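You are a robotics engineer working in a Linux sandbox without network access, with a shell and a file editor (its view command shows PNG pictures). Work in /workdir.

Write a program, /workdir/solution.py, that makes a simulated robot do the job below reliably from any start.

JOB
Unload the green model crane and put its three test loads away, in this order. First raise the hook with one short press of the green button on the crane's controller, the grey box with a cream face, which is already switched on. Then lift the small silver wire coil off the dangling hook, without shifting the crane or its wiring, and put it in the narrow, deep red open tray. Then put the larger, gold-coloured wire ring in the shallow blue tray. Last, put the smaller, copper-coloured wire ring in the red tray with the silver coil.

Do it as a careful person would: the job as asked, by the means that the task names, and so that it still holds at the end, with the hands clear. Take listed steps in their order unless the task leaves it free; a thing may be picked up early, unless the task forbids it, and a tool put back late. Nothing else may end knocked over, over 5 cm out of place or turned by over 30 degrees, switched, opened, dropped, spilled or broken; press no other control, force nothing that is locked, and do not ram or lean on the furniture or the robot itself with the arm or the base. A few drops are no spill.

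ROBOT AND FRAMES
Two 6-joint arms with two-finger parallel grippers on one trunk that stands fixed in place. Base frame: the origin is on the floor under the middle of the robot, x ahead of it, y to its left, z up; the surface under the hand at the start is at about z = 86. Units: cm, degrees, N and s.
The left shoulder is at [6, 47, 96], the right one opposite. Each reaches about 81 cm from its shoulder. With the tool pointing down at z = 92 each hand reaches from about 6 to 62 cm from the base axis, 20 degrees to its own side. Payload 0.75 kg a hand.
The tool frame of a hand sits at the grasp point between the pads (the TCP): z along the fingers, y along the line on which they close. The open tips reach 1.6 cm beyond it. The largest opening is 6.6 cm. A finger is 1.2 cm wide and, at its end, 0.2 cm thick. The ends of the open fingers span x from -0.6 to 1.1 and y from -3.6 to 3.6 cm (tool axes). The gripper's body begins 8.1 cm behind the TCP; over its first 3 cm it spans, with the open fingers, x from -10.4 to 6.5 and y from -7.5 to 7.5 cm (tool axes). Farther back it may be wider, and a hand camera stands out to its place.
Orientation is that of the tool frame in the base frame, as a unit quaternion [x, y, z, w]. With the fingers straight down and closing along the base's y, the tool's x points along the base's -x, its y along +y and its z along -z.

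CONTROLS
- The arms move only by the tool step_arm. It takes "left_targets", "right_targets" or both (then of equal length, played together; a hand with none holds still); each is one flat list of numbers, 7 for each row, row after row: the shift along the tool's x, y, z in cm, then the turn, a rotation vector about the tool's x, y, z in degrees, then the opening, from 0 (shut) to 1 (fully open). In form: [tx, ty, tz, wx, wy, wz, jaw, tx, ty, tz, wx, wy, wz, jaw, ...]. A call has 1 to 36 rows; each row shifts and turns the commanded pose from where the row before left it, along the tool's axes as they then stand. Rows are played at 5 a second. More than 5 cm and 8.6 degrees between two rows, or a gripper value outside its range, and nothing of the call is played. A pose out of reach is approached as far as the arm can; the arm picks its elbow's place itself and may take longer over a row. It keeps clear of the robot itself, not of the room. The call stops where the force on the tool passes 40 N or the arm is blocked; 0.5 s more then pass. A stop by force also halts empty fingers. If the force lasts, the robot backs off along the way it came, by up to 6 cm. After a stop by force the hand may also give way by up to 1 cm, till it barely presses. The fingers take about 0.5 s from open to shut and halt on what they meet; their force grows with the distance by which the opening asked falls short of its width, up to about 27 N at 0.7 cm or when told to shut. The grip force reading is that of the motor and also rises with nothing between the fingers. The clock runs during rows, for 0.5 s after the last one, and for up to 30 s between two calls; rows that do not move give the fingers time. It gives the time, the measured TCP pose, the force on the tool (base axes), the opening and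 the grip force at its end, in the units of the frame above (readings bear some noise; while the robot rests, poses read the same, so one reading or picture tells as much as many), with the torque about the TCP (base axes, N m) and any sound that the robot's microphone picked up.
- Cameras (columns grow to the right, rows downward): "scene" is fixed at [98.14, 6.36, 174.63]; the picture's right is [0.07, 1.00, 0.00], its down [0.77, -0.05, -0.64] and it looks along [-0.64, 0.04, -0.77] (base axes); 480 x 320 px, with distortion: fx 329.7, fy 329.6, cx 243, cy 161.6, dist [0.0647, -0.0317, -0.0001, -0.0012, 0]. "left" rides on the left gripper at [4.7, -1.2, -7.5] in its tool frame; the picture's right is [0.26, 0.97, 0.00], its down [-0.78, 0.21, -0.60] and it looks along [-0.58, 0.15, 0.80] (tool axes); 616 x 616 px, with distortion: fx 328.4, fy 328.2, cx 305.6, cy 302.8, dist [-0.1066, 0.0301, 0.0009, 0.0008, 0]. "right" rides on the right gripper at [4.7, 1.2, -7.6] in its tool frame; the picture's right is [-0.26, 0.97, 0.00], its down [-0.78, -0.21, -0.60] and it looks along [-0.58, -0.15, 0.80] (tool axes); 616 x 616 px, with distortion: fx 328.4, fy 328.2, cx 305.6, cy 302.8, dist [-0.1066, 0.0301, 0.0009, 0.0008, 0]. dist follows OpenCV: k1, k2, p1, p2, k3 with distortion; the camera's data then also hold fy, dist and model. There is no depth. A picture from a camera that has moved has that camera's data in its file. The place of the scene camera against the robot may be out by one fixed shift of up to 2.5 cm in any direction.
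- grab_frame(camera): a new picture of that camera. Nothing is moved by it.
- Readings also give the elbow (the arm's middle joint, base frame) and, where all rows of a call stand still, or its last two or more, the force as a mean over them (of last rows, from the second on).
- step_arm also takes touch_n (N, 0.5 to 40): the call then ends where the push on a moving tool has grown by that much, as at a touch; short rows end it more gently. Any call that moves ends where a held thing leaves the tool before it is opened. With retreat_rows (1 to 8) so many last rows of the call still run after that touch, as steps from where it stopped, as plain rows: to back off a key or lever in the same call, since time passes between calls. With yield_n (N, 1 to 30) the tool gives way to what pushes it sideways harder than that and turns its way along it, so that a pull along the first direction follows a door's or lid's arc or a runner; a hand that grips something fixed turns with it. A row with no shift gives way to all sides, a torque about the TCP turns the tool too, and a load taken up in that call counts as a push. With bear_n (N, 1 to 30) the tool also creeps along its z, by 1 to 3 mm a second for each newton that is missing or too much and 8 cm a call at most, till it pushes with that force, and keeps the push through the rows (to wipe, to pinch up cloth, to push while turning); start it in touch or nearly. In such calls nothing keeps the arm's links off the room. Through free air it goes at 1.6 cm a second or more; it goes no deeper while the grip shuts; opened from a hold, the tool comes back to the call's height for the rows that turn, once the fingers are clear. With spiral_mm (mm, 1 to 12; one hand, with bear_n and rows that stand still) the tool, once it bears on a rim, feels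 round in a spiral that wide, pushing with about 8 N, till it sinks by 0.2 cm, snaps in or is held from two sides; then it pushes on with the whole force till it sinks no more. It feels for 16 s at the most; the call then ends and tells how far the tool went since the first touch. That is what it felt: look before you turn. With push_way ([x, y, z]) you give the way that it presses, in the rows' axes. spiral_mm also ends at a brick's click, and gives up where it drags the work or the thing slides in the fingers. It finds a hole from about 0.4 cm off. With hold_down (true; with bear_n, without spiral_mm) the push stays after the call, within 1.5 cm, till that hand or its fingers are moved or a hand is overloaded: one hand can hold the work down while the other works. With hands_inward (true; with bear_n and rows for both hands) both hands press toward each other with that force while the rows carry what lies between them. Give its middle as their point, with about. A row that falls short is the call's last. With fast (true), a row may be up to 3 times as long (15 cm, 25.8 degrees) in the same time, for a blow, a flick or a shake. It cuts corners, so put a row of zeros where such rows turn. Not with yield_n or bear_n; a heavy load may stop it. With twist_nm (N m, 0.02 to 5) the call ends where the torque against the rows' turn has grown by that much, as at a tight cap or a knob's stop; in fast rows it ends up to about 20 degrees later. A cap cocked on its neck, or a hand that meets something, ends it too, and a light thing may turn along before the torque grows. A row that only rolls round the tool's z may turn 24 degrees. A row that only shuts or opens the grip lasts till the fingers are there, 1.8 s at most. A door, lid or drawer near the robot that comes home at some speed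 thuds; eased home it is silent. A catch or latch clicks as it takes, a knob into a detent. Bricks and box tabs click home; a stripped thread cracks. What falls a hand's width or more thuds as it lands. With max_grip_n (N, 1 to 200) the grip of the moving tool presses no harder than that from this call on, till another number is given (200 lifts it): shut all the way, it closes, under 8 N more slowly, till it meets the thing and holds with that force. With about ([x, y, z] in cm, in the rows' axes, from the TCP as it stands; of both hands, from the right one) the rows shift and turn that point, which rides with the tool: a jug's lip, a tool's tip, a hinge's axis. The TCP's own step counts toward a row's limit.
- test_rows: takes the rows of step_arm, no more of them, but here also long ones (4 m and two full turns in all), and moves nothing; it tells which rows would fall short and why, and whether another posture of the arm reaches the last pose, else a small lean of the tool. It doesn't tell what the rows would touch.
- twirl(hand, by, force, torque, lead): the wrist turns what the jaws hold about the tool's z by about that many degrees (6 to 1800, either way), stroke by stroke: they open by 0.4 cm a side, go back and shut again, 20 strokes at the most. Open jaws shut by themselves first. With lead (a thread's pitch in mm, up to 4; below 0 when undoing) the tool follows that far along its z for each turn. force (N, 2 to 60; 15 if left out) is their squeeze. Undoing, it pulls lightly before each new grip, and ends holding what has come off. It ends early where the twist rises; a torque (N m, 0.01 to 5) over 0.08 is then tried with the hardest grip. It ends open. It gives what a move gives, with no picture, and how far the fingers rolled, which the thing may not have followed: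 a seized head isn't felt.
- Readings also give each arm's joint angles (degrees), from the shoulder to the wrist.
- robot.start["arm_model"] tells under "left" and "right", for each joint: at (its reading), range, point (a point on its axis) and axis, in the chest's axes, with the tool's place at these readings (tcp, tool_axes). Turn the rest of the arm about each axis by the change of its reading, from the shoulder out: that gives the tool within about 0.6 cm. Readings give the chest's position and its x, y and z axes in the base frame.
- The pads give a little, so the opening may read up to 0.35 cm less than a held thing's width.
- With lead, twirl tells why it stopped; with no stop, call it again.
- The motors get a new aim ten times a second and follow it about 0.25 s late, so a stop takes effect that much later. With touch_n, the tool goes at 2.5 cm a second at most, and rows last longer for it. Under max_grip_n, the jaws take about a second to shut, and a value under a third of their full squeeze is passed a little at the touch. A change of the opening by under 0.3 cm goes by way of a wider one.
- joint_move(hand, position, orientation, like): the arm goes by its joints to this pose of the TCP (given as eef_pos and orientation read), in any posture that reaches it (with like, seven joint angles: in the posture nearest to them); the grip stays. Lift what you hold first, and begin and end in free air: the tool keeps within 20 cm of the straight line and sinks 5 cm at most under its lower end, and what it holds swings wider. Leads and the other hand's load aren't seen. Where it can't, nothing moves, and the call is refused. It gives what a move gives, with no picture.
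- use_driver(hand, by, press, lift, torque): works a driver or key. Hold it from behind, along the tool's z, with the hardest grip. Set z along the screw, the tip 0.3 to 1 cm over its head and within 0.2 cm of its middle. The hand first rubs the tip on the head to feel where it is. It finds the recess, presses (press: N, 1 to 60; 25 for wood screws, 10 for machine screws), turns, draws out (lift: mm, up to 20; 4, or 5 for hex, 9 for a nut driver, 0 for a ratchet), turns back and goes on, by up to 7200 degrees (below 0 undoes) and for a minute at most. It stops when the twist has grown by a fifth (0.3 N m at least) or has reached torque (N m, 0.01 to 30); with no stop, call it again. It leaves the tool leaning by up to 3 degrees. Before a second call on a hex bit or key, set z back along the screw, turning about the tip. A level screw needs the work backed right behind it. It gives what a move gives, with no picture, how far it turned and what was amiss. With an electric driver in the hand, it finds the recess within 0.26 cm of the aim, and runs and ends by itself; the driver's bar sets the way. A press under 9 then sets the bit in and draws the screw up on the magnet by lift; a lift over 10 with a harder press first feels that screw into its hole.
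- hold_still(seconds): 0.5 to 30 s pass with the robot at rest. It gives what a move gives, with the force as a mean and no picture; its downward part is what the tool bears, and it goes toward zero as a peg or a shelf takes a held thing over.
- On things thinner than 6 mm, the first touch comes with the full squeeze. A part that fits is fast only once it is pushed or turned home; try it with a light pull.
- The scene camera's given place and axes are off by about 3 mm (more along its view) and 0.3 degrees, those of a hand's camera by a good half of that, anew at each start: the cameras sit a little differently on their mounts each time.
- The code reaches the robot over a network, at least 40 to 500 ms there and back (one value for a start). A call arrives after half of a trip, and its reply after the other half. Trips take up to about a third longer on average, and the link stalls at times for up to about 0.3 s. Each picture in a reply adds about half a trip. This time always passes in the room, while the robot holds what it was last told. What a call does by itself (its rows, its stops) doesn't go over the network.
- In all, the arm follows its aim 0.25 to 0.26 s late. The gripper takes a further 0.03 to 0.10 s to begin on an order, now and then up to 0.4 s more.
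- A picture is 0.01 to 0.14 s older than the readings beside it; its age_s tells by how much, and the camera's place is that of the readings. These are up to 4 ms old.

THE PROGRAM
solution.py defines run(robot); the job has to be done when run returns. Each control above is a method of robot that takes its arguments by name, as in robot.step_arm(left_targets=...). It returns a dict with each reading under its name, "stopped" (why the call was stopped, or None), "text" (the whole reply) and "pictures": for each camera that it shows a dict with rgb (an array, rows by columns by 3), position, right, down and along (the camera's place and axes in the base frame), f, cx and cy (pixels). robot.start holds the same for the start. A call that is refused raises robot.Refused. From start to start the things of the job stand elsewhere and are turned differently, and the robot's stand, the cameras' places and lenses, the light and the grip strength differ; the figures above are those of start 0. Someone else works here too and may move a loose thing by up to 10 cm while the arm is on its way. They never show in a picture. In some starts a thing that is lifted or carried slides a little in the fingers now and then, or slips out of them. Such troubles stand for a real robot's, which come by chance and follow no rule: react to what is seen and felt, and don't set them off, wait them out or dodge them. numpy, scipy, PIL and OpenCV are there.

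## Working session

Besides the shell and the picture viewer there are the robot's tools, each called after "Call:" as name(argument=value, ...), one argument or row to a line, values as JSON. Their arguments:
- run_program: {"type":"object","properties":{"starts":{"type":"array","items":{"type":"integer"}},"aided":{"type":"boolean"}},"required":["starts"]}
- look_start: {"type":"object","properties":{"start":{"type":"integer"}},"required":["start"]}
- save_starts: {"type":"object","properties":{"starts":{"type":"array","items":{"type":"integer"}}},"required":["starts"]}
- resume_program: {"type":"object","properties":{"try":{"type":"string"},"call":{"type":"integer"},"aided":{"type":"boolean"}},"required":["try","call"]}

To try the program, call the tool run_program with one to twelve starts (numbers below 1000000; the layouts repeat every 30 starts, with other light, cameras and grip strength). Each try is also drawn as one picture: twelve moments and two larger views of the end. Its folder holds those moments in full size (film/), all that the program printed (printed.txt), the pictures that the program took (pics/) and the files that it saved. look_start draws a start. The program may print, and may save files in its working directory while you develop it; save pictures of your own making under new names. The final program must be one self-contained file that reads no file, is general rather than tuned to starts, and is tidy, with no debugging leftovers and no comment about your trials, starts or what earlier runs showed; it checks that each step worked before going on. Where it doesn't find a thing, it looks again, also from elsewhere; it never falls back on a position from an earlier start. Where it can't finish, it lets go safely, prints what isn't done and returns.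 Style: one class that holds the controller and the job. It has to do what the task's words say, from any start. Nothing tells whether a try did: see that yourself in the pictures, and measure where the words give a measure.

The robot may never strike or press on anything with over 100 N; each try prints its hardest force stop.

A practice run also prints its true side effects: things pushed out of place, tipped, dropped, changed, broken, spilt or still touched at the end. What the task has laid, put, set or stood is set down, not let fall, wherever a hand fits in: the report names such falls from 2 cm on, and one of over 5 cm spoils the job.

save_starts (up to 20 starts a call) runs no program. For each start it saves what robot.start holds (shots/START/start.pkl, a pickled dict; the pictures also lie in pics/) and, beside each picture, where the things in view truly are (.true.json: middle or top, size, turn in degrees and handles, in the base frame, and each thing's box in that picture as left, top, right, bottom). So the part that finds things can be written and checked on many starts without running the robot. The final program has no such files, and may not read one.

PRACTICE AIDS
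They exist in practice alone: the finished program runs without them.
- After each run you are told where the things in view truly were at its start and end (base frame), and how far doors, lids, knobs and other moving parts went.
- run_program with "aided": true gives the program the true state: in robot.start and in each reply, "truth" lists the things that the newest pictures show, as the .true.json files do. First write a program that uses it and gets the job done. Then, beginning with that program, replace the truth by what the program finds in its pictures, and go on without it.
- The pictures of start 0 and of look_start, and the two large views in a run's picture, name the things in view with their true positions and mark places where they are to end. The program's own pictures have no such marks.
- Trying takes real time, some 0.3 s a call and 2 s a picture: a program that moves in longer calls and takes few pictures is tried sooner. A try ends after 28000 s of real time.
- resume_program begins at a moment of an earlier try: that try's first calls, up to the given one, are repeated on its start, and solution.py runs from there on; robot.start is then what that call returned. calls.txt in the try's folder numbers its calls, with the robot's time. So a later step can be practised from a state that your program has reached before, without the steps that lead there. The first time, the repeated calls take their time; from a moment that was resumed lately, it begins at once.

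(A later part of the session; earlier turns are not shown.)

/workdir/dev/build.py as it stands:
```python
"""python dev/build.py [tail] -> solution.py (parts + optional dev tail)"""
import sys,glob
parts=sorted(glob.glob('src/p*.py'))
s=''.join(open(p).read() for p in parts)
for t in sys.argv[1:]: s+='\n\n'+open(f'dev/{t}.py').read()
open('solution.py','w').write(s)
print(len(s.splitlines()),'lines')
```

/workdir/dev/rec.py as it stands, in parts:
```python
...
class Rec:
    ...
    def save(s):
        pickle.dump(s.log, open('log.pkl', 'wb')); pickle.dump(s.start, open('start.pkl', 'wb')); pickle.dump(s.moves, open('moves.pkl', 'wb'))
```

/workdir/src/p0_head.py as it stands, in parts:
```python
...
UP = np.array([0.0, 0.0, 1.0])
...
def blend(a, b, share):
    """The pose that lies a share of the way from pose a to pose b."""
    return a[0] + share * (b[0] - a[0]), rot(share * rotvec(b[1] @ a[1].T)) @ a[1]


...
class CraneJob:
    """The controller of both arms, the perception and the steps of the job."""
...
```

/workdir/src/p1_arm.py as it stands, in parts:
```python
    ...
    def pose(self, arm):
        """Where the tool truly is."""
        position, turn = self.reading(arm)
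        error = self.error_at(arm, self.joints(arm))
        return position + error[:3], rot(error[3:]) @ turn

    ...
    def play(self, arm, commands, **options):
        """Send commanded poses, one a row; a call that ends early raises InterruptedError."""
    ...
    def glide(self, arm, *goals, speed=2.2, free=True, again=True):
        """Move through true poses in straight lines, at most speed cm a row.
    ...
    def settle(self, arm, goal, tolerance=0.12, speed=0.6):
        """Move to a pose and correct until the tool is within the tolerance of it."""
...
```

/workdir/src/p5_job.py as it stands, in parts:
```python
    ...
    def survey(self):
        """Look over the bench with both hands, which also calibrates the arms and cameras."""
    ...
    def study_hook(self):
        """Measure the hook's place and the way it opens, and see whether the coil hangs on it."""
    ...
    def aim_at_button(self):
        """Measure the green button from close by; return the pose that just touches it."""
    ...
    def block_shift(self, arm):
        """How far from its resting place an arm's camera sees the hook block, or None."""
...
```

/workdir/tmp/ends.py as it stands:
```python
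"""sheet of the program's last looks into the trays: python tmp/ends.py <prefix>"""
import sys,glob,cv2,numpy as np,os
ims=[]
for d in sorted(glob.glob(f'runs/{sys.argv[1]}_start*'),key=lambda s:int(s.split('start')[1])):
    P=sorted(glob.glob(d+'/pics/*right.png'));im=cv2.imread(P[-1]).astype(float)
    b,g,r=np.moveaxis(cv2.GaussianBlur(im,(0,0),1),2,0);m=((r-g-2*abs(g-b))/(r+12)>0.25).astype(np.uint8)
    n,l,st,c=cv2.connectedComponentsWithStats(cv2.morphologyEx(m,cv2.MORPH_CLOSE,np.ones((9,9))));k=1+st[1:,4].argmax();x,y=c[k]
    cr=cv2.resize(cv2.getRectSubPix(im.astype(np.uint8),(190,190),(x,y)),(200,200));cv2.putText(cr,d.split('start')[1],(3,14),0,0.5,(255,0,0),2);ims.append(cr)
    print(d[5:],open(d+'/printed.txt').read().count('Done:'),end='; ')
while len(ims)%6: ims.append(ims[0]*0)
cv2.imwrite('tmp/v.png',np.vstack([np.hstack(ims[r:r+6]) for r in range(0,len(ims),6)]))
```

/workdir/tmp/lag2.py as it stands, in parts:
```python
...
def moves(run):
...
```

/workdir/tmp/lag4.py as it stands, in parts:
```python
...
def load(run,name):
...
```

Call:
run_program(
  starts=[150,151,152,153,154,155,156,157,158,159],
)

```text
start 150: the program ran to its end; ended at 225 s after 110 calls; force stops 0; side effects: none; picture: runs/022_start150/film.png
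truly, at the start (base frame, cm): hook up button middle [54.2, 10.0, 90.3], slid to -0.0 (shut 0.0, open 0.3); solder coil middle [62.3, -10.5, 91.7], turned -118.0 degrees; small red tray middle [31.1, -9.6, 87.0], turned 2.0 degrees; brass wire coil middle [42.7, -27.0, 86.2], turned -90.0 degrees; blue load tray middle [41.5, -10.3, 86.4], turned -47.0 degrees; copper wire coil middle [47.7, -17.0, 86.2], turned -90.0 degrees; blue shop towel middle [37.3, 56.3, 86.1]; crane controller plug middle [55.3, 64.0, 90.3], turned -90.0 degrees; crane controller cord middle [51.7, 45.1, 87.0]; steel rule middle [62.3, -21.7, 86.0], turned -77.0 degrees; crane boom middle [67.0, -15.4, 95.2], turned to -0.0 degrees (shut 0.0, open 360.0); big flat screwdriver middle [68.0, -34.8, 87.5], turned 63.0 degrees; connector box middle [60.2, -10.9, 88.0], turned -85.0 degrees; cell tester middle [56.5, -54.5, 87.1], turned -90.0 degrees; soldering iron rest middle [67.1, 49.0, 88.3], turned -90.0 degrees; model crane middle [66.4, -17.0, 89.8], turned -90.0 degrees
truly, at the end (base frame, cm): hook up button middle [54.2, 10.0, 90.3], slid to -0.0 (shut 0.0, open 0.3); solder coil middle [31.1, -10.1, 86.6], turned -130.0 degrees; small red tray middle [31.1, -9.6, 87.0], turned 2.0 degrees; brass wire coil middle [41.2, -10.3, 86.6], turned -87.0 degrees; blue load tray middle [41.5, -10.3, 86.4], turned -47.0 degrees; copper wire coil middle [31.1, -9.4, 86.8], turned -130.0 degrees; blue shop towel middle [37.3, 56.3, 86.1]; crane controller cord middle [51.7, 45.1, 87.0]; hoist line middle [62.4, -10.5, 97.6], slid to -1.29 (shut -4.4, open 6.9); swing left button middle [54.2, 17.4, 90.3], slid to -0.0 (shut 0.0, open 0.3); crane hook middle [62.3, -10.4, 95.0], turned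 to 5.9 degrees (shut -100.0, open 100.0); connector box middle [60.2, -10.9, 88.0], turned -85.0 degrees; steel rule middle [62.3, -21.7, 86.0], turned -77.0 degrees; swing right button middle [54.2, 14.4, 90.3], slid to -0.0 (shut 0.0, open 0.3); practice circuit board middle [61.8, 32.0, 86.5], turned -90.0 degrees; control cable middle [56.7, -2.7, 86.3]
truly, parts that move: hook up button slides from 0 (shut) to 3 (open) mm: -0 at the start, -0 to -0 on the way, -0 at the end; crane boom turns from 0 (shut) to 360 (open) degrees: -0 at the start, -0 to -0 on the way, 0 at the end; swing left button slides from 0 (shut) to 3 (open) mm: -0 at the start, -0 to -0 on the way, -0 at the end; swing right button slides from 0 (shut) to 3 (open) mm: -0 at the start, -0 to -0 on the way, -0 at the end; crane power switch turns from -12 (shut) to 12 (open) degrees: 12 at the start, 12 to 12 on the way, 12 at the end; hoist line slides from -44 (shut) to 69 (open) mm: 0 at the start, -12.9 to 0 on the way, -12.9 at the end; crane hook turns from -100 (shut) to 100 (open) degrees: -0 at the start, -0 to 5.9 on the way, 5.9 at the end; hook down button slides from 0 (shut) to 3 (open) mm: -0 at the start, -0 to -0 on the way, -0 at the end
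Done: raise the hook
Done: put the silver load in the red tray
Done: put the gold load in the blue tray
Done: put the copper load in the red tray

start 151: the program ran to its end; ended at 246 s after 119 calls; force stops 1, the hardest at 40 N; side effects: none; picture: runs/022_start151/film.png
truly, at the start (base frame, cm): hook up button middle [54.2, 15.0, 90.3], slid to -0.0 (shut 0.0, open 0.3); solder coil middle [62.3, -5.5, 91.7], turned -118.0 degrees; small red tray middle [35.0, -11.0, 87.0], turned -133.0 degrees; brass wire coil middle [42.7, -22.0, 86.2], turned -90.0 degrees; blue load tray middle [32.1, -2.8, 86.4], turned 163.0 degrees; copper wire coil middle [47.7, -12.0, 86.2], turned -90.0 degrees; blue shop towel middle [37.3, 61.3, 86.1]; crane controller plug middle [55.3, 69.0, 90.3], turned -90.0 degrees; crane controller cord middle [51.7, 50.1, 87.0]; hoist line middle [62.3, -5.5, 96.3], slid to 0.0 (shut -4.4, open 6.9); crane hook middle [62.3, -5.5, 93.7], turned to -0.0 degrees (shut -100.0, open 100.0); connector box middle [60.2, -5.9, 88.0], turned -85.0 degrees; soldering iron rest middle [67.1, 54.0, 88.3], turned -90.0 degrees; steel rule middle [62.3, -16.7, 86.0], turned -77.0 degrees; crane boom middle [67.0, -10.4, 95.2], turned to -0.0 degrees (shut 0.0, open 360.0); soldering iron middle [67.6, 54.0, 89.7], turned 180.0 degrees
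truly, at the end (base frame, cm): hook up button middle [54.1, 15.1, 90.3], slid to -0.0 (shut 0.0, open 0.3); solder coil middle [35.0, -11.1, 86.6], turned -90.0 degrees; small red tray middle [35.1, -11.0, 87.0], turned -133.0 degrees; brass wire coil middle [31.7, -2.7, 86.6], turned -64.0 degrees; blue load tray middle [31.8, -2.6, 86.4], turned 163.0 degrees; copper wire coil middle [35.0, -11.0, 86.9], turned -98.0 degrees; crane controller cord middle [51.7, 50.2, 87.0]; swing left button middle [54.2, 22.5, 90.3], slid to -0.0 (shut 0.0, open 0.3); swing right button middle [54.1, 19.5, 90.3], slid to -0.0 (shut 0.0, open 0.3); crane power switch middle [57.9, 22.1, 90.3], turned to 12.0 degrees (shut -12.0, open 12.0); steel rule middle [62.3, -16.7, 86.0], turned -77.0 degrees; hoist line middle [62.3, -5.4, 99.3], slid to -0.17 (shut -1.5, open 2.4); hoist line middle [62.3, -5.4, 98.0], slid to -0.35 (shut -3.0, open 4.6); hoist line middle [62.3, -5.4, 96.8], slid to -0.52 (shut -4.4, open 6.9); crane controller middle [55.7, 17.2, 88.0], turned -91.0 degrees; connector box middle [60.2, -5.9, 88.0], turned -85.0 degrees
truly, parts that move: hook up button slides from 0 (shut) to 3 (open) mm: -0 at the start, -0 to 0.8 on the way, -0 at the end; hoist line slides from -44 (shut) to 69 (open) mm: 0 at the start, -5.2 to 0 on the way, -5.2 at the end; crane hook turns from -100 (shut) to 100 (open) degrees: -0 at the start, -2.5 to 0.4 on the way, -2.5 at the end; crane boom turns from 0 (shut) to 360 (open) degrees: -0 at the start, -0 to -0 on the way, 0 at the end; swing left button slides from 0 (shut) to 3 (open) mm: -0 at the start, -0 to -0 on the way, -0 at the end; swing right button slides from 0 (shut) to 3 (open) mm: -0 at the start, -0 to -0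 on the way, -0 at the end; crane power switch turns from -12 (shut) to 12 (open) degrees: 12 at the start, 12 to 12 on the way, 12 at the end; hook down button slides from 0 (shut) to 3 (open) mm: -0 at the start, -0 to -0 on the way, -0 at the end
The press was cut short: stopped in row 4 (left hand): the force on the tool passed its limit at 40 N (the readings are from after the stop); the commanded pose is now the measured one
Done: raise the hook
Done: put the silver load in the red tray
Done: put the gold load in the blue tray
Done: put the copper load in the red tray

start 152: the program ran to its end; ended at 259 s after 112 calls; force stops 0; side effects: none; picture: runs/022_start152/film.png
truly, at the start (base frame, cm): hook up button middle [54.2, 5.0, 90.3], slid to -0.0 (shut 0.0, open 0.3); solder coil middle [62.3, -15.5, 91.7], turned -118.0 degrees; small red tray middle [33.5, -7.6, 87.0], turned 10.0 degrees; brass wire coil middle [42.7, -32.0, 86.2], turned -90.0 degrees; blue load tray middle [42.5, -12.6, 86.4], turned 114.0 degrees; copper wire coil middle [47.7, -22.0, 86.2], turned -90.0 degrees; crane controller plug middle [55.3, 59.0, 90.3], turned -90.0 degrees; blue shop towel middle [37.3, 51.3, 86.1]; crane controller cord middle [51.7, 40.1, 87.0]; solder reel middle [73.0, 56.0, 87.4], turned -90.0 degrees; crane hook middle [62.3, -15.5, 93.7], turned to -0.0 degrees (shut -100.0, open 100.0); connector box middle [60.2, -15.9, 88.0], turned -85.0 degrees; control cable middle [56.7, -7.7, 86.3]; hook down button middle [54.2, 2.0, 90.3], slid to -0.0 (shut 0.0, open 0.3); crane boom middle [67.0, -20.4, 95.2], turned to -0.0 degrees (shut 0.0, open 360.0); speed dial middle [57.7, 2.5, 90.7], turned to -0.0 degrees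 (shut -60.0, open 60.0)
truly, at the end (base frame, cm): hook up button middle [54.2, 5.0, 90.3], slid to -0.0 (shut 0.0, open 0.3); solder coil middle [33.4, -7.9, 86.6], turned -127.0 degrees; small red tray middle [33.5, -7.6, 87.0], turned 10.0 degrees; brass wire coil middle [42.2, -12.6, 86.6], turned -112.0 degrees; blue load tray middle [42.5, -12.6, 86.4], turned 114.0 degrees; copper wire coil middle [33.5, -7.3, 86.8], turned -116.0 degrees; crane controller cord middle [51.7, 40.1, 87.0]; hoist line middle [62.4, -15.5, 97.5], slid to -1.21 (shut -4.4, open 6.9); crane hook middle [62.4, -15.5, 94.9], turned to -1.9 degrees (shut -100.0, open 100.0); connector box middle [60.2, -15.9, 88.0], turned -85.0 degrees; control cable middle [56.7, -7.7, 86.3]; steel rule middle [62.3, -26.7, 86.0], turned -77.0 degrees; red wire middle [62.5, -13.1, 87.9]; swing left button middle [54.2, 12.4, 90.3], slid to -0.0 (shut 0.0, open 0.3); crane boom middle [67.0, -20.4, 95.2], turned to 0.0 degrees (shut 0.0, open 360.0); driver board middle [62.2, -13.1, 87.0], turned -90.0 degrees
truly, parts that move: hook up button slides from 0 (shut) to 3 (open) mm: -0 at the start, -0 to -0 on the way, -0 at the end; crane hook turns from -100 (shut) to 100 (open) degrees: -0 at the start, -1.9 to -0 on the way, -1.9 at the end; hook down button slides from 0 (shut) to 3 (open) mm: -0 at the start, -0 to -0 on the way, -0 at the end; crane boom turns from 0 (shut) to 360 (open) degrees: -0 at the start, -0 to -0 on the way, 0 at the end; speed dial turns from -60 (shut) to 60 (open) degrees: -0 at the start, -0 to -0 on the way, -0 at the end; swing left button slides from 0 (shut) to 3 (open) mm: -0 at the start, -0 to -0 on the way, -0 at the end; swing right button slides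 from 0 (shut) to 3 (open) mm: -0 at the start, -0 to -0 on the way, -0 at the end; crane power switch turns from -12 (shut) to 12 (open) degrees: 12 at the start, 12 to 12 on the way, 12 at the end
Done: raise the hook
Done: put the silver load in the red tray
Done: put the gold load in the blue tray
Looking again: stopped in row 5 (right hand): the held thing left the tool; the commanded pose is now the measured one
Done: put the copper load in the red tray

start 153: the program ran to its end; ended at 266 s after 122 calls; force stops 1, the hardest at 40 N; side effects: none; picture: runs/022_start153/film.png
truly, at the start (base frame, cm): hook up button middle [49.2, 10.0, 90.3], slid to -0.0 (shut 0.0, open 0.3); solder coil middle [57.3, -10.5, 91.7], turned -118.0 degrees; small red tray middle [40.5, -2.0, 87.0], turned -164.0 degrees; brass wire coil middle [37.7, -27.0, 86.2], turned -90.0 degrees; blue load tray middle [43.8, -11.9, 86.4], turned -142.0 degrees; copper wire coil middle [42.7, -17.0, 86.2], turned -90.0 degrees; hook down button middle [49.2, 7.0, 90.3], slid to -0.0 (shut 0.0, open 0.3); swing right button middle [49.2, 14.4, 90.3], slid to -0.0 (shut 0.0, open 0.3); speed dial middle [52.7, 7.5, 90.7], turned to -0.0 degrees (shut -60.0, open 60.0); swing left button middle [49.2, 17.4, 90.3], slid to -0.0 (shut 0.0, open 0.3); crane controller middle [50.8, 12.2, 88.0], turned -90.0 degrees; control cable middle [51.7, -2.7, 86.3]; hoist line middle [57.3, -10.5, 96.3], slid to 0.0 (shut -4.4, open 6.9); crane power switch middle [52.9, 17.1, 90.3], turned to 12.0 degrees (shut -12.0, open 12.0); crane hook middle [57.3, -10.5, 93.7], turned to -0.0 degrees (shut -100.0, open 100.0); connector box middle [55.2, -10.9, 88.0], turned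 -85.0 degrees
truly, at the end (base frame, cm): hook up button middle [49.2, 10.0, 90.3], slid to -0.0 (shut 0.0, open 0.3); solder coil middle [40.5, -2.2, 86.6], turned -126.0 degrees; small red tray middle [40.5, -1.9, 87.0], turned -165.0 degrees; brass wire coil middle [43.6, -12.1, 86.6], turned -25.0 degrees; blue load tray middle [43.8, -11.9, 86.4], turned -142.0 degrees; copper wire coil middle [40.7, -1.4, 86.8], turned -173.0 degrees; hoist line middle [57.4, -10.4, 99.3], slid to -0.19 (shut -1.5, open 2.4); hoist line middle [57.4, -10.4, 98.1], slid to -0.39 (shut -3.0, open 4.6); hoist line middle [57.4, -10.4, 96.9], slid to -0.58 (shut -4.4, open 6.9); crane hook middle [57.3, -10.4, 94.3], turned to 3.5 degrees (shut -100.0, open 100.0); swing left button middle [49.2, 17.4, 90.3], slid to -0.0 (shut 0.0, open 0.3); connector box middle [55.2, -10.9, 88.0], turned -85.0 degrees; steel rule middle [57.3, -21.7, 86.0], turned -77.0 degrees; crane boom middle [62.0, -15.4, 95.2], turned to 0.0 degrees (shut 0.0, open 360.0); swing right button middle [49.2, 14.4, 90.3], slid to -0.0 (shut 0.0, open 0.3); control cable middle [51.7, -2.7, 86.3]
truly, parts that move: hook up button slides from 0 (shut) to 3 (open) mm: -0 at the start, -0 to 0.8 on the way, -0 at the end; hook down button slides from 0 (shut) to 3 (open) mm: -0 at the start, -0 to -0 on the way, -0 at the end; swing right button slides from 0 (shut) to 3 (open) mm: -0 at the start, -0 to -0 on the way, -0 at the end; speed dial turns from -60 (shut) to 60 (open) degrees: -0 at the start, -0 to -0 on the way, 0 at the end; swing left button slides from 0 (shut) to 3 (open) mm: -0 at the start, -0 to -0 on the way, -0 at the end; hoist line slides from -44 (shut) to 69 (open) mm: 0 at the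 start, -9.1 to 0 on the way, -5.8 at the end; crane power switch turns from -12 (shut) to 12 (open) degrees: 12 at the start, 12 to 12 on the way, 12 at the end; crane hook turns from -100 (shut) to 100 (open) degrees: -0 at the start, -0 to 6.8 on the way, 3.5 at the end
The press was cut short: stopped in row 4 (left hand): the force on the tool passed its limit at 40 N (the readings are from after the stop); the commanded pose is now the measured one
Done: raise the hook
Done: put the silver load in the red tray
Done: put the gold load in the blue tray
Done: put the copper load in the red tray

start 154: the program ran to its end; ended at 249 s after 117 calls; force stops 0; side effects: none; picture: runs/022_start154/film.png
truly, at the start (base frame, cm): hook up button middle [54.2, 15.0, 90.3], slid to -0.0 (shut 0.0, open 0.3); solder coil middle [62.3, -5.5, 91.7], turned -118.0 degrees; small red tray middle [52.3, -7.3, 87.0], turned -82.0 degrees; brass wire coil middle [42.7, -22.0, 86.2], turned -90.0 degrees; blue load tray middle [31.3, -6.7, 86.4], turned 0.0 degrees; copper wire coil middle [47.7, -12.0, 86.2], turned -90.0 degrees; blue shop towel middle [37.3, 61.3, 86.1]; crane controller plug middle [55.3, 69.0, 90.3], turned -90.0 degrees; crane controller cord middle [51.7, 50.1, 87.0]; soldering iron rest middle [67.1, 54.0, 88.3], turned -90.0 degrees; soldering iron middle [67.6, 54.0, 89.7], turned 180.0 degrees; crane hook middle [62.3, -5.5, 93.7], turned to -0.0 degrees (shut -100.0, open 100.0); solder reel middle [73.0, 66.0, 87.4], turned -90.0 degrees; connector box middle [60.2, -5.9, 88.0], turned -85.0 degrees; control cable middle [56.7, 2.3, 86.3]; hook down button middle [54.2, 12.0, 90.3], slid to -0.0 (shut 0.0, open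 0.3)
truly, at the end (base frame, cm): hook up button middle [54.2, 15.0, 90.3], slid to -0.0 (shut 0.0, open 0.3); solder coil middle [52.1, -7.3, 86.6], turned -123.0 degrees; small red tray middle [52.3, -7.3, 87.0], turned -82.0 degrees; brass wire coil middle [30.9, -6.7, 86.6], turned -60.0 degrees; blue load tray middle [31.2, -6.6, 86.4], turned 1.0 degrees; copper wire coil middle [52.8, -7.3, 86.9], turned -39.0 degrees; crane controller cord middle [51.7, 50.1, 87.0]; blue shop towel middle [37.3, 61.3, 86.1]; swing right button middle [54.2, 19.4, 90.3], slid to -0.0 (shut 0.0, open 0.3); crane power switch middle [57.9, 22.1, 90.3], turned to 12.0 degrees (shut -12.0, open 12.0); practice circuit board middle [61.8, 37.0, 86.5], turned -90.0 degrees; crane controller middle [55.8, 17.2, 88.0], turned -90.0 degrees; steel rule middle [62.3, -16.7, 86.0], turned -77.0 degrees; hoist line middle [62.4, -5.5, 97.6], slid to -1.29 (shut -4.4, open 6.9); hook down button middle [54.2, 12.0, 90.3], slid to -0.0 (shut 0.0, open 0.3); crane hook middle [62.4, -5.5, 95.0], turned to 3.9 degrees (shut -100.0, open 100.0)
truly, parts that move: hook up button slides from 0 (shut) to 3 (open) mm: -0 at the start, -0 to -0 on the way, -0 at the end; crane hook turns from -100 (shut) to 100 (open) degrees: -0 at the start, -0.1 to 3.9 on the way, 3.9 at the end; hook down button slides from 0 (shut) to 3 (open) mm: -0 at the start, -0 to -0 on the way, -0 at the end; swing right button slides from 0 (shut) to 3 (open) mm: -0 at the start, -0 to -0 on the way, -0 at the end; crane power switch turns from -12 (shut) to 12 (open) degrees: 12 at the start, 12 to 12 on the way, 12 at the end; speed dial turns from -60 (shut) to 60 (open) degrees: -0 at the start, -0 to -0 on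 the way, -0 at the end; crane boom turns from 0 (shut) to 360 (open) degrees: -0 at the start, -0 to -0 on the way, -0 at the end; swing left button slides from 0 (shut) to 3 (open) mm: -0 at the start, -0 to -0 on the way, -0 at the end
Done: raise the hook
Done: put the silver load in the red tray
Done: put the gold load in the blue tray
Done: put the copper load in the red tray

start 155: the program ran to its end; ended at 252 s after 114 calls; force stops 0; side effects: none; picture: runs/022_start155/film.png
truly, at the start (base frame, cm): hook up button middle [54.2, 15.0, 90.3], slid to -0.0 (shut 0.0, open 0.3); solder coil middle [62.3, -5.5, 91.7], turned -118.0 degrees; small red tray middle [40.5, -3.0, 87.0], turned 152.0 degrees; brass wire coil middle [42.7, -22.0, 86.2], turned -90.0 degrees; blue load tray middle [31.5, -5.8, 86.4], turned 18.0 degrees; copper wire coil middle [47.7, -12.0, 86.2], turned -90.0 degrees; blue shop towel middle [37.3, 61.3, 86.1]; crane controller plug middle [55.3, 69.0, 90.3], turned -90.0 degrees; crane controller cord middle [51.7, 50.1, 87.0]; hoist line middle [62.3, -5.5, 96.3], slid to 0.0 (shut -4.4, open 6.9); crane hook middle [62.3, -5.5, 93.7], turned to -0.0 degrees (shut -100.0, open 100.0); connector box middle [60.2, -5.9, 88.0], turned -85.0 degrees; steel rule middle [62.3, -16.7, 86.0], turned -77.0 degrees; control cable middle [56.7, 2.3, 86.3]; crane boom middle [67.0, -10.4, 95.2], turned to -0.0 degrees (shut 0.0, open 360.0); driver board middle [62.2, -3.1, 87.0], turned -90.0 degrees
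truly, at the end (base frame, cm): hook up button middle [54.2, 15.0, 90.3], slid to -0.0 (shut 0.0, open 0.3); solder coil middle [40.3, -3.3, 86.6], turned -163.0 degrees; small red tray middle [40.5, -3.0, 87.0], turned 152.0 degrees; brass wire coil middle [31.3, -6.0, 86.6], turned -41.0 degrees; blue load tray middle [31.5, -5.8, 86.4], turned 18.0 degrees; copper wire coil middle [40.5, -3.3, 86.9], turned 11.0 degrees; crane controller cord middle [51.7, 50.1, 87.0]; blue shop towel middle [37.3, 61.3, 86.1]; swing left button middle [54.2, 22.4, 90.3], slid to -0.0 (shut 0.0, open 0.3); swing right button middle [54.2, 19.4, 90.3], slid to -0.0 (shut 0.0, open 0.3); crane power switch middle [57.9, 22.1, 90.3], turned to 12.0 degrees (shut -12.0, open 12.0); practice circuit board middle [61.8, 37.0, 86.5], turned -90.0 degrees; steel rule middle [62.3, -16.7, 86.0], turned -77.0 degrees; crane controller middle [55.8, 17.2, 88.0], turned -90.0 degrees; hoist line middle [62.4, -5.5, 97.6], slid to -1.31 (shut -4.4, open 6.9); crane hook middle [62.3, -5.4, 95.0], turned to 6.2 degrees (shut -100.0, open 100.0)
truly, parts that move: hook up button slides from 0 (shut) to 3 (open) mm: -0 at the start, -0 to -0 on the way, -0 at the end; hoist line slides from -44 (shut) to 69 (open) mm: 0 at the start, -13.1 to 0 on the way, -13.1 at the end; crane hook turns from -100 (shut) to 100 (open) degrees: -0 at the start, -0 to 6.2 on the way, 6.2 at the end; crane boom turns from 0 (shut) to 360 (open) degrees: -0 at the start, -0 to -0 on the way, 0 at the end; swing left button slides from 0 (shut) to 3 (open) mm: -0 at the start, -0 to -0 on the way, -0 at the end; swing right button slides from 0 (shut) to 3 (open) mm: -0 at the start, -0 to -0 on the way, -0 at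 the end; crane power switch turns from -12 (shut) to 12 (open) degrees: 12 at the start, 12 to 12 on the way, 12 at the end; hook down button slides from 0 (shut) to 3 (open) mm: -0 at the start, -0 to -0 on the way, -0 at the end
Done: raise the hook
Done: put the silver load in the red tray
Done: put the gold load in the blue tray
Done: put the copper load in the red tray

start 156: the program ran to its end; ended at 297 s after 126 calls; force stops 0; side effects: none; picture: runs/022_start156/film.png
truly, at the start (base frame, cm): hook up button middle [54.2, 15.0, 90.3], slid to -0.0 (shut 0.0, open 0.3); solder coil middle [62.3, -5.5, 91.7], turned -118.0 degrees; small red tray middle [31.5, 6.9, 87.0], turned 140.0 degrees; brass wire coil middle [42.7, -22.0, 86.2], turned -90.0 degrees; blue load tray middle [37.8, -20.6, 86.4], turned 179.0 degrees; copper wire coil middle [47.7, -12.0, 86.2], turned -90.0 degrees; blue shop towel middle [37.3, 61.3, 86.1]; crane controller plug middle [55.3, 69.0, 90.3], turned -90.0 degrees; crane controller cord middle [51.7, 50.1, 87.0]; hoist line middle [62.3, -5.5, 96.3], slid to 0.0 (shut -4.4, open 6.9); crane hook middle [62.3, -5.5, 93.7], turned to -0.0 degrees (shut -100.0, open 100.0); connector box middle [60.2, -5.9, 88.0], turned -85.0 degrees; steel rule middle [62.3, -16.7, 86.0], turned -77.0 degrees; control cable middle [56.7, 2.3, 86.3]; crane boom middle [67.0, -10.4, 95.2], turned to -0.0 degrees (shut 0.0, open 360.0); soldering iron rest middle [67.1, 54.0, 88.3], turned -90.0 degrees
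truly, at the end (base frame, cm): hook up button middle [54.2, 15.0, 90.3], slid to -0.0 (shut 0.0, open 0.3); solder coil middle [31.2, 7.1, 86.6], turned -94.0 degrees; small red tray middle [31.4, 7.0, 87.0], turned 141.0 degrees; brass wire coil middle [37.9, -20.6, 86.6], turned 27.0 degrees; blue load tray middle [37.8, -20.6, 86.4], turned 179.0 degrees; crane controller cord middle [51.7, 50.1, 87.0]; blue shop towel middle [37.3, 61.3, 86.1]; swing left button middle [54.2, 22.4, 90.3], slid to -0.0 (shut 0.0, open 0.3); swing right button middle [54.2, 19.4, 90.3], slid to -0.0 (shut 0.0, open 0.3); crane power switch middle [57.9, 22.1, 90.3], turned to 12.0 degrees (shut -12.0, open 12.0); practice circuit board middle [61.8, 37.0, 86.5], turned -90.0 degrees; steel rule middle [62.3, -16.7, 86.0], turned -77.0 degrees; hoist line middle [62.4, -5.5, 97.6], slid to -1.29 (shut -4.4, open 6.9); crane controller middle [55.8, 17.2, 88.0], turned -90.0 degrees; crane hook middle [62.4, -5.4, 95.0], turned to 5.1 degrees (shut -100.0, open 100.0); connector box middle [60.2, -5.9, 88.0], turned -85.0 degrees
truly, parts that move: hook up button slides from 0 (shut) to 3 (open) mm: -0 at the start, -0 to -0 on the way, -0 at the end; hoist line slides from -44 (shut) to 69 (open) mm: 0 at the start, -12.9 to 0 on the way, -12.9 at the end; crane hook turns from -100 (shut) to 100 (open) degrees: -0 at the start, -3 to 5.1 on the way, 5.1 at the end; crane boom turns from 0 (shut) to 360 (open) degrees: -0 at the start, -0 to -0 on the way, -0 at the end; swing left button slides from 0 (shut) to 3 (open) mm: -0 at the start, -0 to -0 on the way, -0 at the end; swing right button slides from 0 (shut) to 3 (open) mm: -0 at the start, -0 to -0 on the way, -0 at the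 end; crane power switch turns from -12 (shut) to 12 (open) degrees: 12 at the start, 12 to 12 on the way, 12 at the end; hook down button slides from 0 (shut) to 3 (open) mm: -0 at the start, -0 to -0 on the way, -0 at the end
Done: raise the hook
Done: put the silver load in the red tray
Done: put the gold load in the blue tray
Done: put the copper load in the red tray

start 157: the program ran to its end; ended at 238 s after 120 calls; force stops 0; side effects: none; picture: runs/022_start157/film.png
truly, at the start (base frame, cm): hook up button middle [49.2, 15.0, 90.3], slid to -0.0 (shut 0.0, open 0.3); solder coil middle [57.3, -5.5, 91.7], turned -118.0 degrees; small red tray middle [46.3, -3.1, 87.0], turned 20.0 degrees; brass wire coil middle [37.7, -22.0, 86.2], turned -90.0 degrees; blue load tray middle [30.5, -16.8, 86.4], turned 177.0 degrees; copper wire coil middle [42.7, -12.0, 86.2], turned -90.0 degrees; crane controller plug middle [50.3, 69.0, 90.3], turned -90.0 degrees; blue shop towel middle [32.3, 61.3, 86.1]; crane controller cord middle [46.7, 50.1, 87.0]; steel rule middle [57.3, -16.7, 86.0], turned -77.0 degrees; big flat screwdriver middle [63.0, -29.8, 87.5], turned 63.0 degrees; crane boom middle [62.0, -10.4, 95.2], turned to -0.0 degrees (shut 0.0, open 360.0); crane hook middle [57.3, -5.5, 93.7], turned to -0.0 degrees (shut -100.0, open 100.0); cell tester middle [51.5, -49.5, 87.1], turned -90.0 degrees; connector box middle [55.2, -5.9, 88.0], turned -85.0 degrees; soldering iron rest middle [62.1, 54.0, 88.3], turned -90.0 degrees
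truly, at the end (base frame, cm): hook up button middle [49.2, 15.0, 90.3], slid to -0.0 (shut 0.0, open 0.3); solder coil middle [46.7, -3.1, 86.6], turned -134.0 degrees; small red tray middle [46.5, -3.1, 87.0], turned 19.0 degrees; brass wire coil middle [30.3, -17.0, 86.6], turned -71.0 degrees; blue load tray middle [30.5, -16.8, 86.4], turned 177.0 degrees; copper wire coil middle [46.2, -2.8, 86.8], turned -115.0 degrees; crane controller cord middle [46.7, 50.1, 87.0]; swing left button middle [49.2, 22.4, 90.3], slid to -0.0 (shut 0.0, open 0.3); blue shop towel middle [32.3, 61.3, 86.1]; swing right button middle [49.2, 19.4, 90.3], slid to -0.0 (shut 0.0, open 0.3); crane power switch middle [52.9, 22.1, 90.3], turned to 12.0 degrees (shut -12.0, open 12.0); hoist line middle [57.4, -5.4, 99.6], slid to -0.45 (shut -1.5, open 2.4); hoist line middle [57.4, -5.4, 98.6], slid to -0.9 (shut -3.0, open 4.6); hoist line middle [57.4, -5.4, 97.7], slid to -1.35 (shut -4.4, open 6.9); steel rule middle [57.3, -16.7, 86.0], turned -77.0 degrees; crane hook middle [57.4, -5.4, 95.1], turned to 1.5 degrees (shut -100.0, open 100.0)
truly, parts that move: hook up button slides from 0 (shut) to 3 (open) mm: -0 at the start, -0 to -0 on the way, -0 at the end; crane boom turns from 0 (shut) to 360 (open) degrees: -0 at the start, -0 to -0 on the way, 0 at the end; crane hook turns from -100 (shut) to 100 (open) degrees: -0 at the start, -0 to 1.5 on the way, 1.5 at the end; swing left button slides from 0 (shut) to 3 (open) mm: -0 at the start, -0 to -0 on the way, -0 at the end; swing right button slides from 0 (shut) to 3 (open) mm: -0 at the start, -0 to -0 on the way, -0 at the end; crane power switch turns from -12 (shut) to 12 (open) degrees: 12 at the start, 12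 to 12 on the way, 12 at the end; hook down button slides from 0 (shut) to 3 (open) mm: -0 at the start, -0 to -0 on the way, -0 at the end; speed dial turns from -60 (shut) to 60 (open) degrees: -0 at the start, -0 to -0 on the way, -0 at the end
Done: raise the hook
Done: put the silver load in the red tray
Done: put the gold load in the blue tray
Done: put the copper load in the red tray

start 158: the program ran to its end; ended at 239 s after 113 calls; force stops 0; side effects: none; picture: runs/022_start158/film.png
truly, at the start (base frame, cm): hook up button middle [54.2, 10.0, 90.3], slid to -0.0 (shut 0.0, open 0.3); solder coil middle [62.3, -10.5, 91.7], turned -118.0 degrees; small red tray middle [43.8, -15.5, 87.0], turned 91.0 degrees; brass wire coil middle [42.7, -27.0, 86.2], turned -90.0 degrees; blue load tray middle [35.0, -28.2, 86.4], turned -18.0 degrees; copper wire coil middle [47.7, -17.0, 86.2], turned -90.0 degrees; blue shop towel middle [37.3, 56.3, 86.1]; crane controller plug middle [55.3, 64.0, 90.3], turned -90.0 degrees; crane controller cord middle [51.7, 45.1, 87.0]; connector box middle [60.2, -10.9, 88.0], turned -85.0 degrees; steel rule middle [62.3, -21.7, 86.0], turned -77.0 degrees; crane boom middle [67.0, -15.4, 95.2], turned to -0.0 degrees (shut 0.0, open 360.0); soldering iron rest middle [67.1, 49.0, 88.3], turned -90.0 degrees; model crane middle [66.4, -17.0, 89.8], turned -90.0 degrees; control cable middle [56.7, -2.7, 86.3]; soldering iron middle [67.6, 49.0, 89.7], turned 180.0 degrees
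truly, at the end (base frame, cm): hook up button middle [54.2, 10.0, 90.3], slid to -0.0 (shut 0.0, open 0.3); solder coil middle [44.0, -15.3, 86.6], turned -39.0 degrees; small red tray middle [43.7, -15.5, 87.0], turned 90.0 degrees; brass wire coil middle [34.6, -28.3, 86.6], turned -81.0 degrees; blue load tray middle [35.0, -28.2, 86.4], turned -18.0 degrees; blue shop towel middle [37.3, 56.3, 86.1]; crane controller cord middle [51.7, 45.1, 87.0]; hoist line middle [62.4, -10.4, 97.4], slid to -1.08 (shut -4.4, open 6.9); crane hook middle [62.4, -10.4, 94.8], turned to 1.5 degrees (shut -100.0, open 100.0); connector box middle [60.2, -10.9, 88.0], turned -85.0 degrees; swing left button middle [54.2, 17.4, 90.3], slid to -0.0 (shut 0.0, open 0.3); steel rule middle [62.3, -21.7, 86.0], turned -77.0 degrees; swing right button middle [54.2, 14.4, 90.3], slid to -0.0 (shut 0.0, open 0.3); control cable middle [56.7, -2.7, 86.3]; crane boom middle [67.0, -15.4, 95.2], turned to -0.0 degrees (shut 0.0, open 360.0); practice circuit board middle [61.8, 32.0, 86.5], turned -90.0 degrees
truly, parts that move: hook up button slides from 0 (shut) to 3 (open) mm: -0 at the start, -0 to -0 on the way, -0 at the end; crane boom turns from 0 (shut) to 360 (open) degrees: -0 at the start, -0 to -0 on the way, -0 at the end; swing left button slides from 0 (shut) to 3 (open) mm: -0 at the start, -0 to -0 on the way, -0 at the end; swing right button slides from 0 (shut) to 3 (open) mm: -0 at the start, -0 to -0 on the way, -0 at the end; crane power switch turns from -12 (shut) to 12 (open) degrees: 12 at the start, 12 to 12 on the way, 12 at the end; hoist line slides from -15 (shut) to 24 (open) mm: 0 at the start, -3.6 to 0 on the way, -3.6 at the end; hoist line slides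 from -44 (shut) to 69 (open) mm: 0 at the start, -10.8 to 0 on the way, -10.8 at the end; crane hook turns from -100 (shut) to 100 (open) degrees: -0 at the start, -0.5 to 1.5 on the way, 1.5 at the end
Done: raise the hook
Done: put the silver load in the red tray
Done: put the gold load in the blue tray
Done: put the copper load in the red tray

start 159: the program ran to its end; ended at 275 s after 110 calls; force stops 0; side effects: none; picture: runs/022_start159/film.png
truly, at the start (base frame, cm): hook up button middle [54.2, 15.0, 90.3], slid to -0.0 (shut 0.0, open 0.3); solder coil middle [62.3, -5.5, 91.7], turned -118.0 degrees; small red tray middle [50.0, -5.6, 87.0], turned -136.0 degrees; brass wire coil middle [42.7, -22.0, 86.2], turned -90.0 degrees; blue load tray middle [31.2, -0.3, 86.4], turned -87.0 degrees; copper wire coil middle [47.7, -12.0, 86.2], turned -90.0 degrees; blue shop towel middle [37.3, 61.3, 86.1]; crane controller plug middle [55.3, 69.0, 90.3], turned -90.0 degrees; crane controller cord middle [51.7, 50.1, 87.0]; hoist line middle [62.3, -5.5, 96.3], slid to 0.0 (shut -4.4, open 6.9); crane hook middle [62.3, -5.5, 93.7], turned to -0.0 degrees (shut -100.0, open 100.0); connector box middle [60.2, -5.9, 88.0], turned -85.0 degrees; steel rule middle [62.3, -16.7, 86.0], turned -77.0 degrees; control cable middle [56.7, 2.3, 86.3]; crane boom middle [67.0, -10.4, 95.2], turned to -0.0 degrees (shut 0.0, open 360.0); driver board middle [62.2, -3.1, 87.0], turned -90.0 degrees
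truly, at the end (base frame, cm): hook up button middle [54.2, 15.0, 90.3], slid to -0.0 (shut 0.0, open 0.3); solder coil middle [50.6, -5.6, 86.6], turned -102.0 degrees; small red tray middle [50.0, -5.6, 87.0], turned -136.0 degrees; brass wire coil middle [31.1, -0.2, 86.6], turned -122.0 degrees; blue load tray middle [31.2, -0.3, 86.4], turned -87.0 degrees; copper wire coil middle [49.6, -5.6, 86.8], turned -111.0 degrees; crane controller cord middle [51.7, 50.1, 87.0]; swing left button middle [54.2, 22.4, 90.3], slid to -0.0 (shut 0.0, open 0.3); swing right button middle [54.2, 19.4, 90.3], slid to -0.0 (shut 0.0, open 0.3); crane power switch middle [57.9, 22.1, 90.3], turned to 12.0 degrees (shut -12.0, open 12.0); hoist line middle [62.3, -5.5, 99.6], slid to -0.43 (shut -1.5, open 2.4); hoist line middle [62.3, -5.5, 98.5], slid to -0.87 (shut -3.0, open 4.6); steel rule middle [62.3, -16.7, 86.0], turned -77.0 degrees; hoist line middle [62.4, -5.5, 97.6], slid to -1.3 (shut -4.4, open 6.9); crane controller middle [55.8, 17.2, 88.0], turned -90.0 degrees; crane hook middle [62.3, -5.4, 95.0], turned to 1.5 degrees (shut -100.0, open 100.0)
truly, parts that move: hook up button slides from 0 (shut) to 3 (open) mm: -0 at the start, -0 to -0 on the way, -0 at the end; hoist line slides from -44 (shut) to 69 (open) mm: 0 at the start, -13 to 0 on the way, -13 at the end; crane hook turns from -100 (shut) to 100 (open) degrees: -0 at the start, -0.7 to 1.5 on the way, 1.5 at the end; crane boom turns from 0 (shut) to 360 (open) degrees: -0 at the start, -0 to -0 on the way, -0 at the end; swing left button slides from 0 (shut) to 3 (open) mm: -0 at the start, -0 to -0 on the way, -0 at the end; swing right button slides from 0 (shut) to 3 (open) mm: -0 at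 the start, -0 to -0 on the way, -0 at the end; crane power switch turns from -12 (shut) to 12 (open) degrees: 12 at the start, 12 to 12 on the way, 12 at the end; hook down button slides from 0 (shut) to 3 (open) mm: -0 at the start, -0 to -0 on the way, -0 at the end
Done: raise the hook
Done: put the silver load in the red tray
Done: put the gold load in the blue tray
Done: put the copper load in the red tray
```

```bash
cd /workdir; python tmp/ends.py 022; echo; ls runs/022_start153; for s in 151 153; do grep -n -i -B3 -A3 "force" runs/022_start$s/calls.txt | cut -c1-260 | head -9; done; sed -n 1,3p runs/022_start153/calls.txt | cut -c1-200
```

```text
022_start150 4; 022_start151 4; 022_start152 4; 022_start153 4; 022_start154 4; 022_start155 4; 022_start156 4; 022_start157 4; 022_start158 4; 022_start159 4; 
calls.txt
film
film.png
pics
printed.txt
solution.py
1 5.0 s step_arm
2 6.3 s step_arm
3 8.6 s step_arm
```

View /workdir/tmp/v.png

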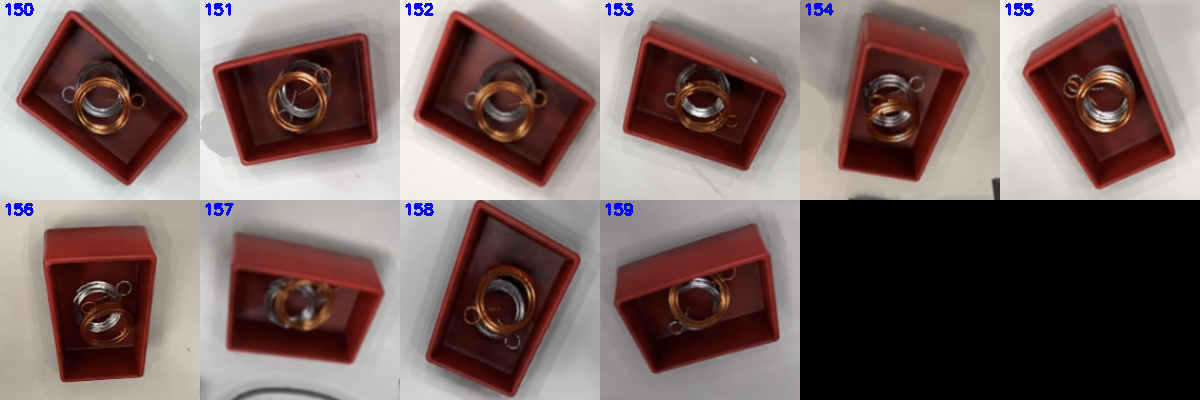

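```bash
cd /workdir; cat > tmp/press.py <<'EOF'
import sys,glob,re,pickle,numpy as np
from scipy.spatial.transform import Rotation as R
np.set_printoptions(suppress=True,precision=0,linewidth=150)
rows=[]
for p in sys.argv[1:]:
  for d in sorted(glob.glob(f'runs/{p}_start*')):
    try: M=pickle.load(open(d+'/moves.pkl','rb'))
    except Exception: continue
    rise=[l for l in open(d+'/notes.txt') if ' rise ' in l]
    for i,(tag,kw,rep) in enumerate(M):
        t=np.reshape(kw.get('left_targets',[]),(-1,7))
        if len(t) in (9,10) and t[0,6]==0 and np.abs(t[2:5,:3]).max()<1e-6 and np.abs(t[5,:3]).max()>2:
            b=M[i-1][2];z=R.from_quat(b['left_orientation']).as_matrix()[:,2]
            rows.append((round(np.degrees(np.arcsin(-z[2]))),d[5:],np.array(b['left_eef_pos'][:2]),np.array(b['left_force']),round(np.linalg.norm(t[0,:3])*2,2),rise[0].split()[-1].strip(']') if rise and '] ' not in rise[0][-3:] else '',rep['stopped'] and rep['stopped'][:16]))
for r in sorted(rows,key=lambda r:(r[2][0]>51,r[2][1])): print(*r)
EOF
python tmp/press.py 015 016 017 020 021; python - <<'EOF'
import pickle,glob
for d in ('/workdir/runs/016_start90','/workdir/runs/015_start90'):
    try: M=pickle.load(open(d+'/moves.pkl','rb'))
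    except Exception: continue
    for t,kw,r in M:
        if r['stopped'] and 'left_targets' in kw: print(r['text'][:700])
EOF
```

```text
75 016_start93 [49. 10.] [ 13. -10.   3.] 2.16 1.02 None
69 021_start93 [49. 10.] [ 4. -3.  5.] 2.18  None
69 020_start93 [49. 10.] [-2.  0.  5.] 2.18 1.3 None
69 021_start123 [49. 10.] [11. -8.  4.] 2.22 0.92 None
77 015_start78 [50. 11.] [ 5. -3.  7.] 2.23 1.33 None
74 016_start88 [49. 15.] [ 2. -1.  6.] 2.2  None
70 020_start113 [49. 15.] [ 0. -2.  5.] 2.2 1.31 None
71 017_start97 [49. 15.] [ 2. -1.  6.] 2.44 1.25 None
75 015_start83 [49. 15.] [ 3. -2.  5.] 2.24 1.31 None
76 015_start80 [50. 15.] [ 3. -3.  6.] 2.16 1.3 None
72 020_start110 [49. 15.] [ 1. -0.  5.] 2.19 1.34 None
74 015_start46 [49. 19.] [-2.  1.  5.] 2.18 1.3 None
58 015_start62 [54.  4.] [ 3. -4.  8.] 2.25 1.28 None
58 016_start92 [54.  4.] [ 5. -5.  2.] 2.31 1.12 None
69 016_start90 [54. 10.] [ 3. -3.  5.] 2.19 1.87 stopped in row 4
58 016_start87 [59. 10.] [ 2. -2.  5.] 2.16 1.29 None
64 017_start98 [54. 10.] [ 4. -3.  6.] 2.22 1.33 None
66 016_start100 [54. 10.] [ 9. -7.  3.] 2.12 0.85 None
72 015_start86 [54. 14.] [-3.  2.  5.] 1.76 1.32 None
69 017_start99 [54. 14.] [ 3. -2.  6.] 2.23 1.29 None
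75 015_start85 [54. 15.] [ 16. -11.   5.] 2.03 1.15 None
75 015_start65 [54. 15.] [ 3. -1.  6.] 2.17 1.24 None
68 017_start95 [54. 15.] [ 3. -1.  6.] 2.15 1.28 None
75 016_start91 [54. 15.] [10. -6.  4.] 2.35 0.97 None
76 015_start81 [55. 15.] [ 5. -3.  4.] 2.77 1.13 None
71 020_start111 [54. 15.] [ 3. -3.  5.] 2.08 1.35 None
76 016_start109 [55. 15.] [ 22. -15.   3.] 2.35 1.18 None
68 017_start94 [54. 15.] [ 4. -2.  6.] 2.25 1.33 None
69 017_start96 [54. 15.] [ 5. -2.  6.] 2.14 1.23 None
77 015_start82 [55. 15.] [ 22. -14.   3.] 2.48 1.23 None
72 020_start112 [54. 15.] [ 5. -3.  8.] 2.34 1.28 None
time_s: 88.7
left_eef_pos: [54.17, 9.69, 92.23]
left_orientation: [0.287, 0.939, -0.069, 0.177]
left_force: [11.1, -9.4, 5.1]
left_wrist_torque: [0.2, 0.29, 0.06]
left_gripper_width: 0.01
left_grip_force: 0.6
left_joint angles: [37.7, 39.9, 0.0, 58.6, 0.3, 59.7, 3.5]
left_elbow: [24.9, 32.53, 115.21]
right_eef_pos: [56.92, -14.52, 98.64]
right_orientation: [-0.283, 0.866, 0.133, 0.391]
right_force: [2.0, 2.5, -0.1]
right_wrist_torque: [-0.08, 0.0, 0.02]
right_gripper_width: 3.51
right_grip_force: 0.1
right_joint angles: [31.1, 22.6, 0.0, 86.1, 11.1, 23.1, -13.4]
right_elbow: [20.54, -38.04, 121.6]
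left joints allow a turn about the tool's z of: [180.0, -170.0]
chest position: [0.02, -0.01, 9
```

```bash
cd /workdir; cat > dev/ex10.py <<'EOF'
def run(robot):
    r = Rec(robot); J = r.job = CraneJob(r); f = open('notes.txt', 'w')
    J.survey(); J.study_hook(); arm = J.left
    position, turn = J.aim_at_button()
    for touch, step in ((8, 0.3), (12, 0.3), (8, 0.2)):
        J.settle(arm, (position + 1.6 * UP, turn), 0.2)
        J.glide(arm, (position + 0.7 * UP, turn), speed=0.4, free=False)
        start, lean = arm.command
        f0 = np.array(J.now['left_force']); t0 = J.now['time_s']
        pressed = (start + position - J.pose(arm)[0] - 2.0 * UP, lean)
        n = int(2.7 / step)
        rows = [blend(arm.command, pressed, (k + 1) / n) for k in range(n)] + [(pressed[0] + 4.5 * UP, lean)] * 3
        msg = ''
        try: J.play(arm, rows, touch_n=touch, retreat_rows=3)
        except InterruptedError as e: msg = str(e)
        dt = J.now['time_s'] - t0; end = J.pose(arm)[0] - position
        J.glide(arm, (position + 5 * UP, turn))
        shift = J.block_shift(J.right)
        print(touch, step, 'f0', f0.round(0), 'dt %.1f' % dt, 'end', end.round(1), 'rise', None if shift is None else shift[2].round(2), msg[:150], file=f, flush=True)
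        if shift is not None: J.things['block'][2] += shift[2]
    r.save()
EOF
python dev/build.py rec ex10
```

```text
1502 lines
```

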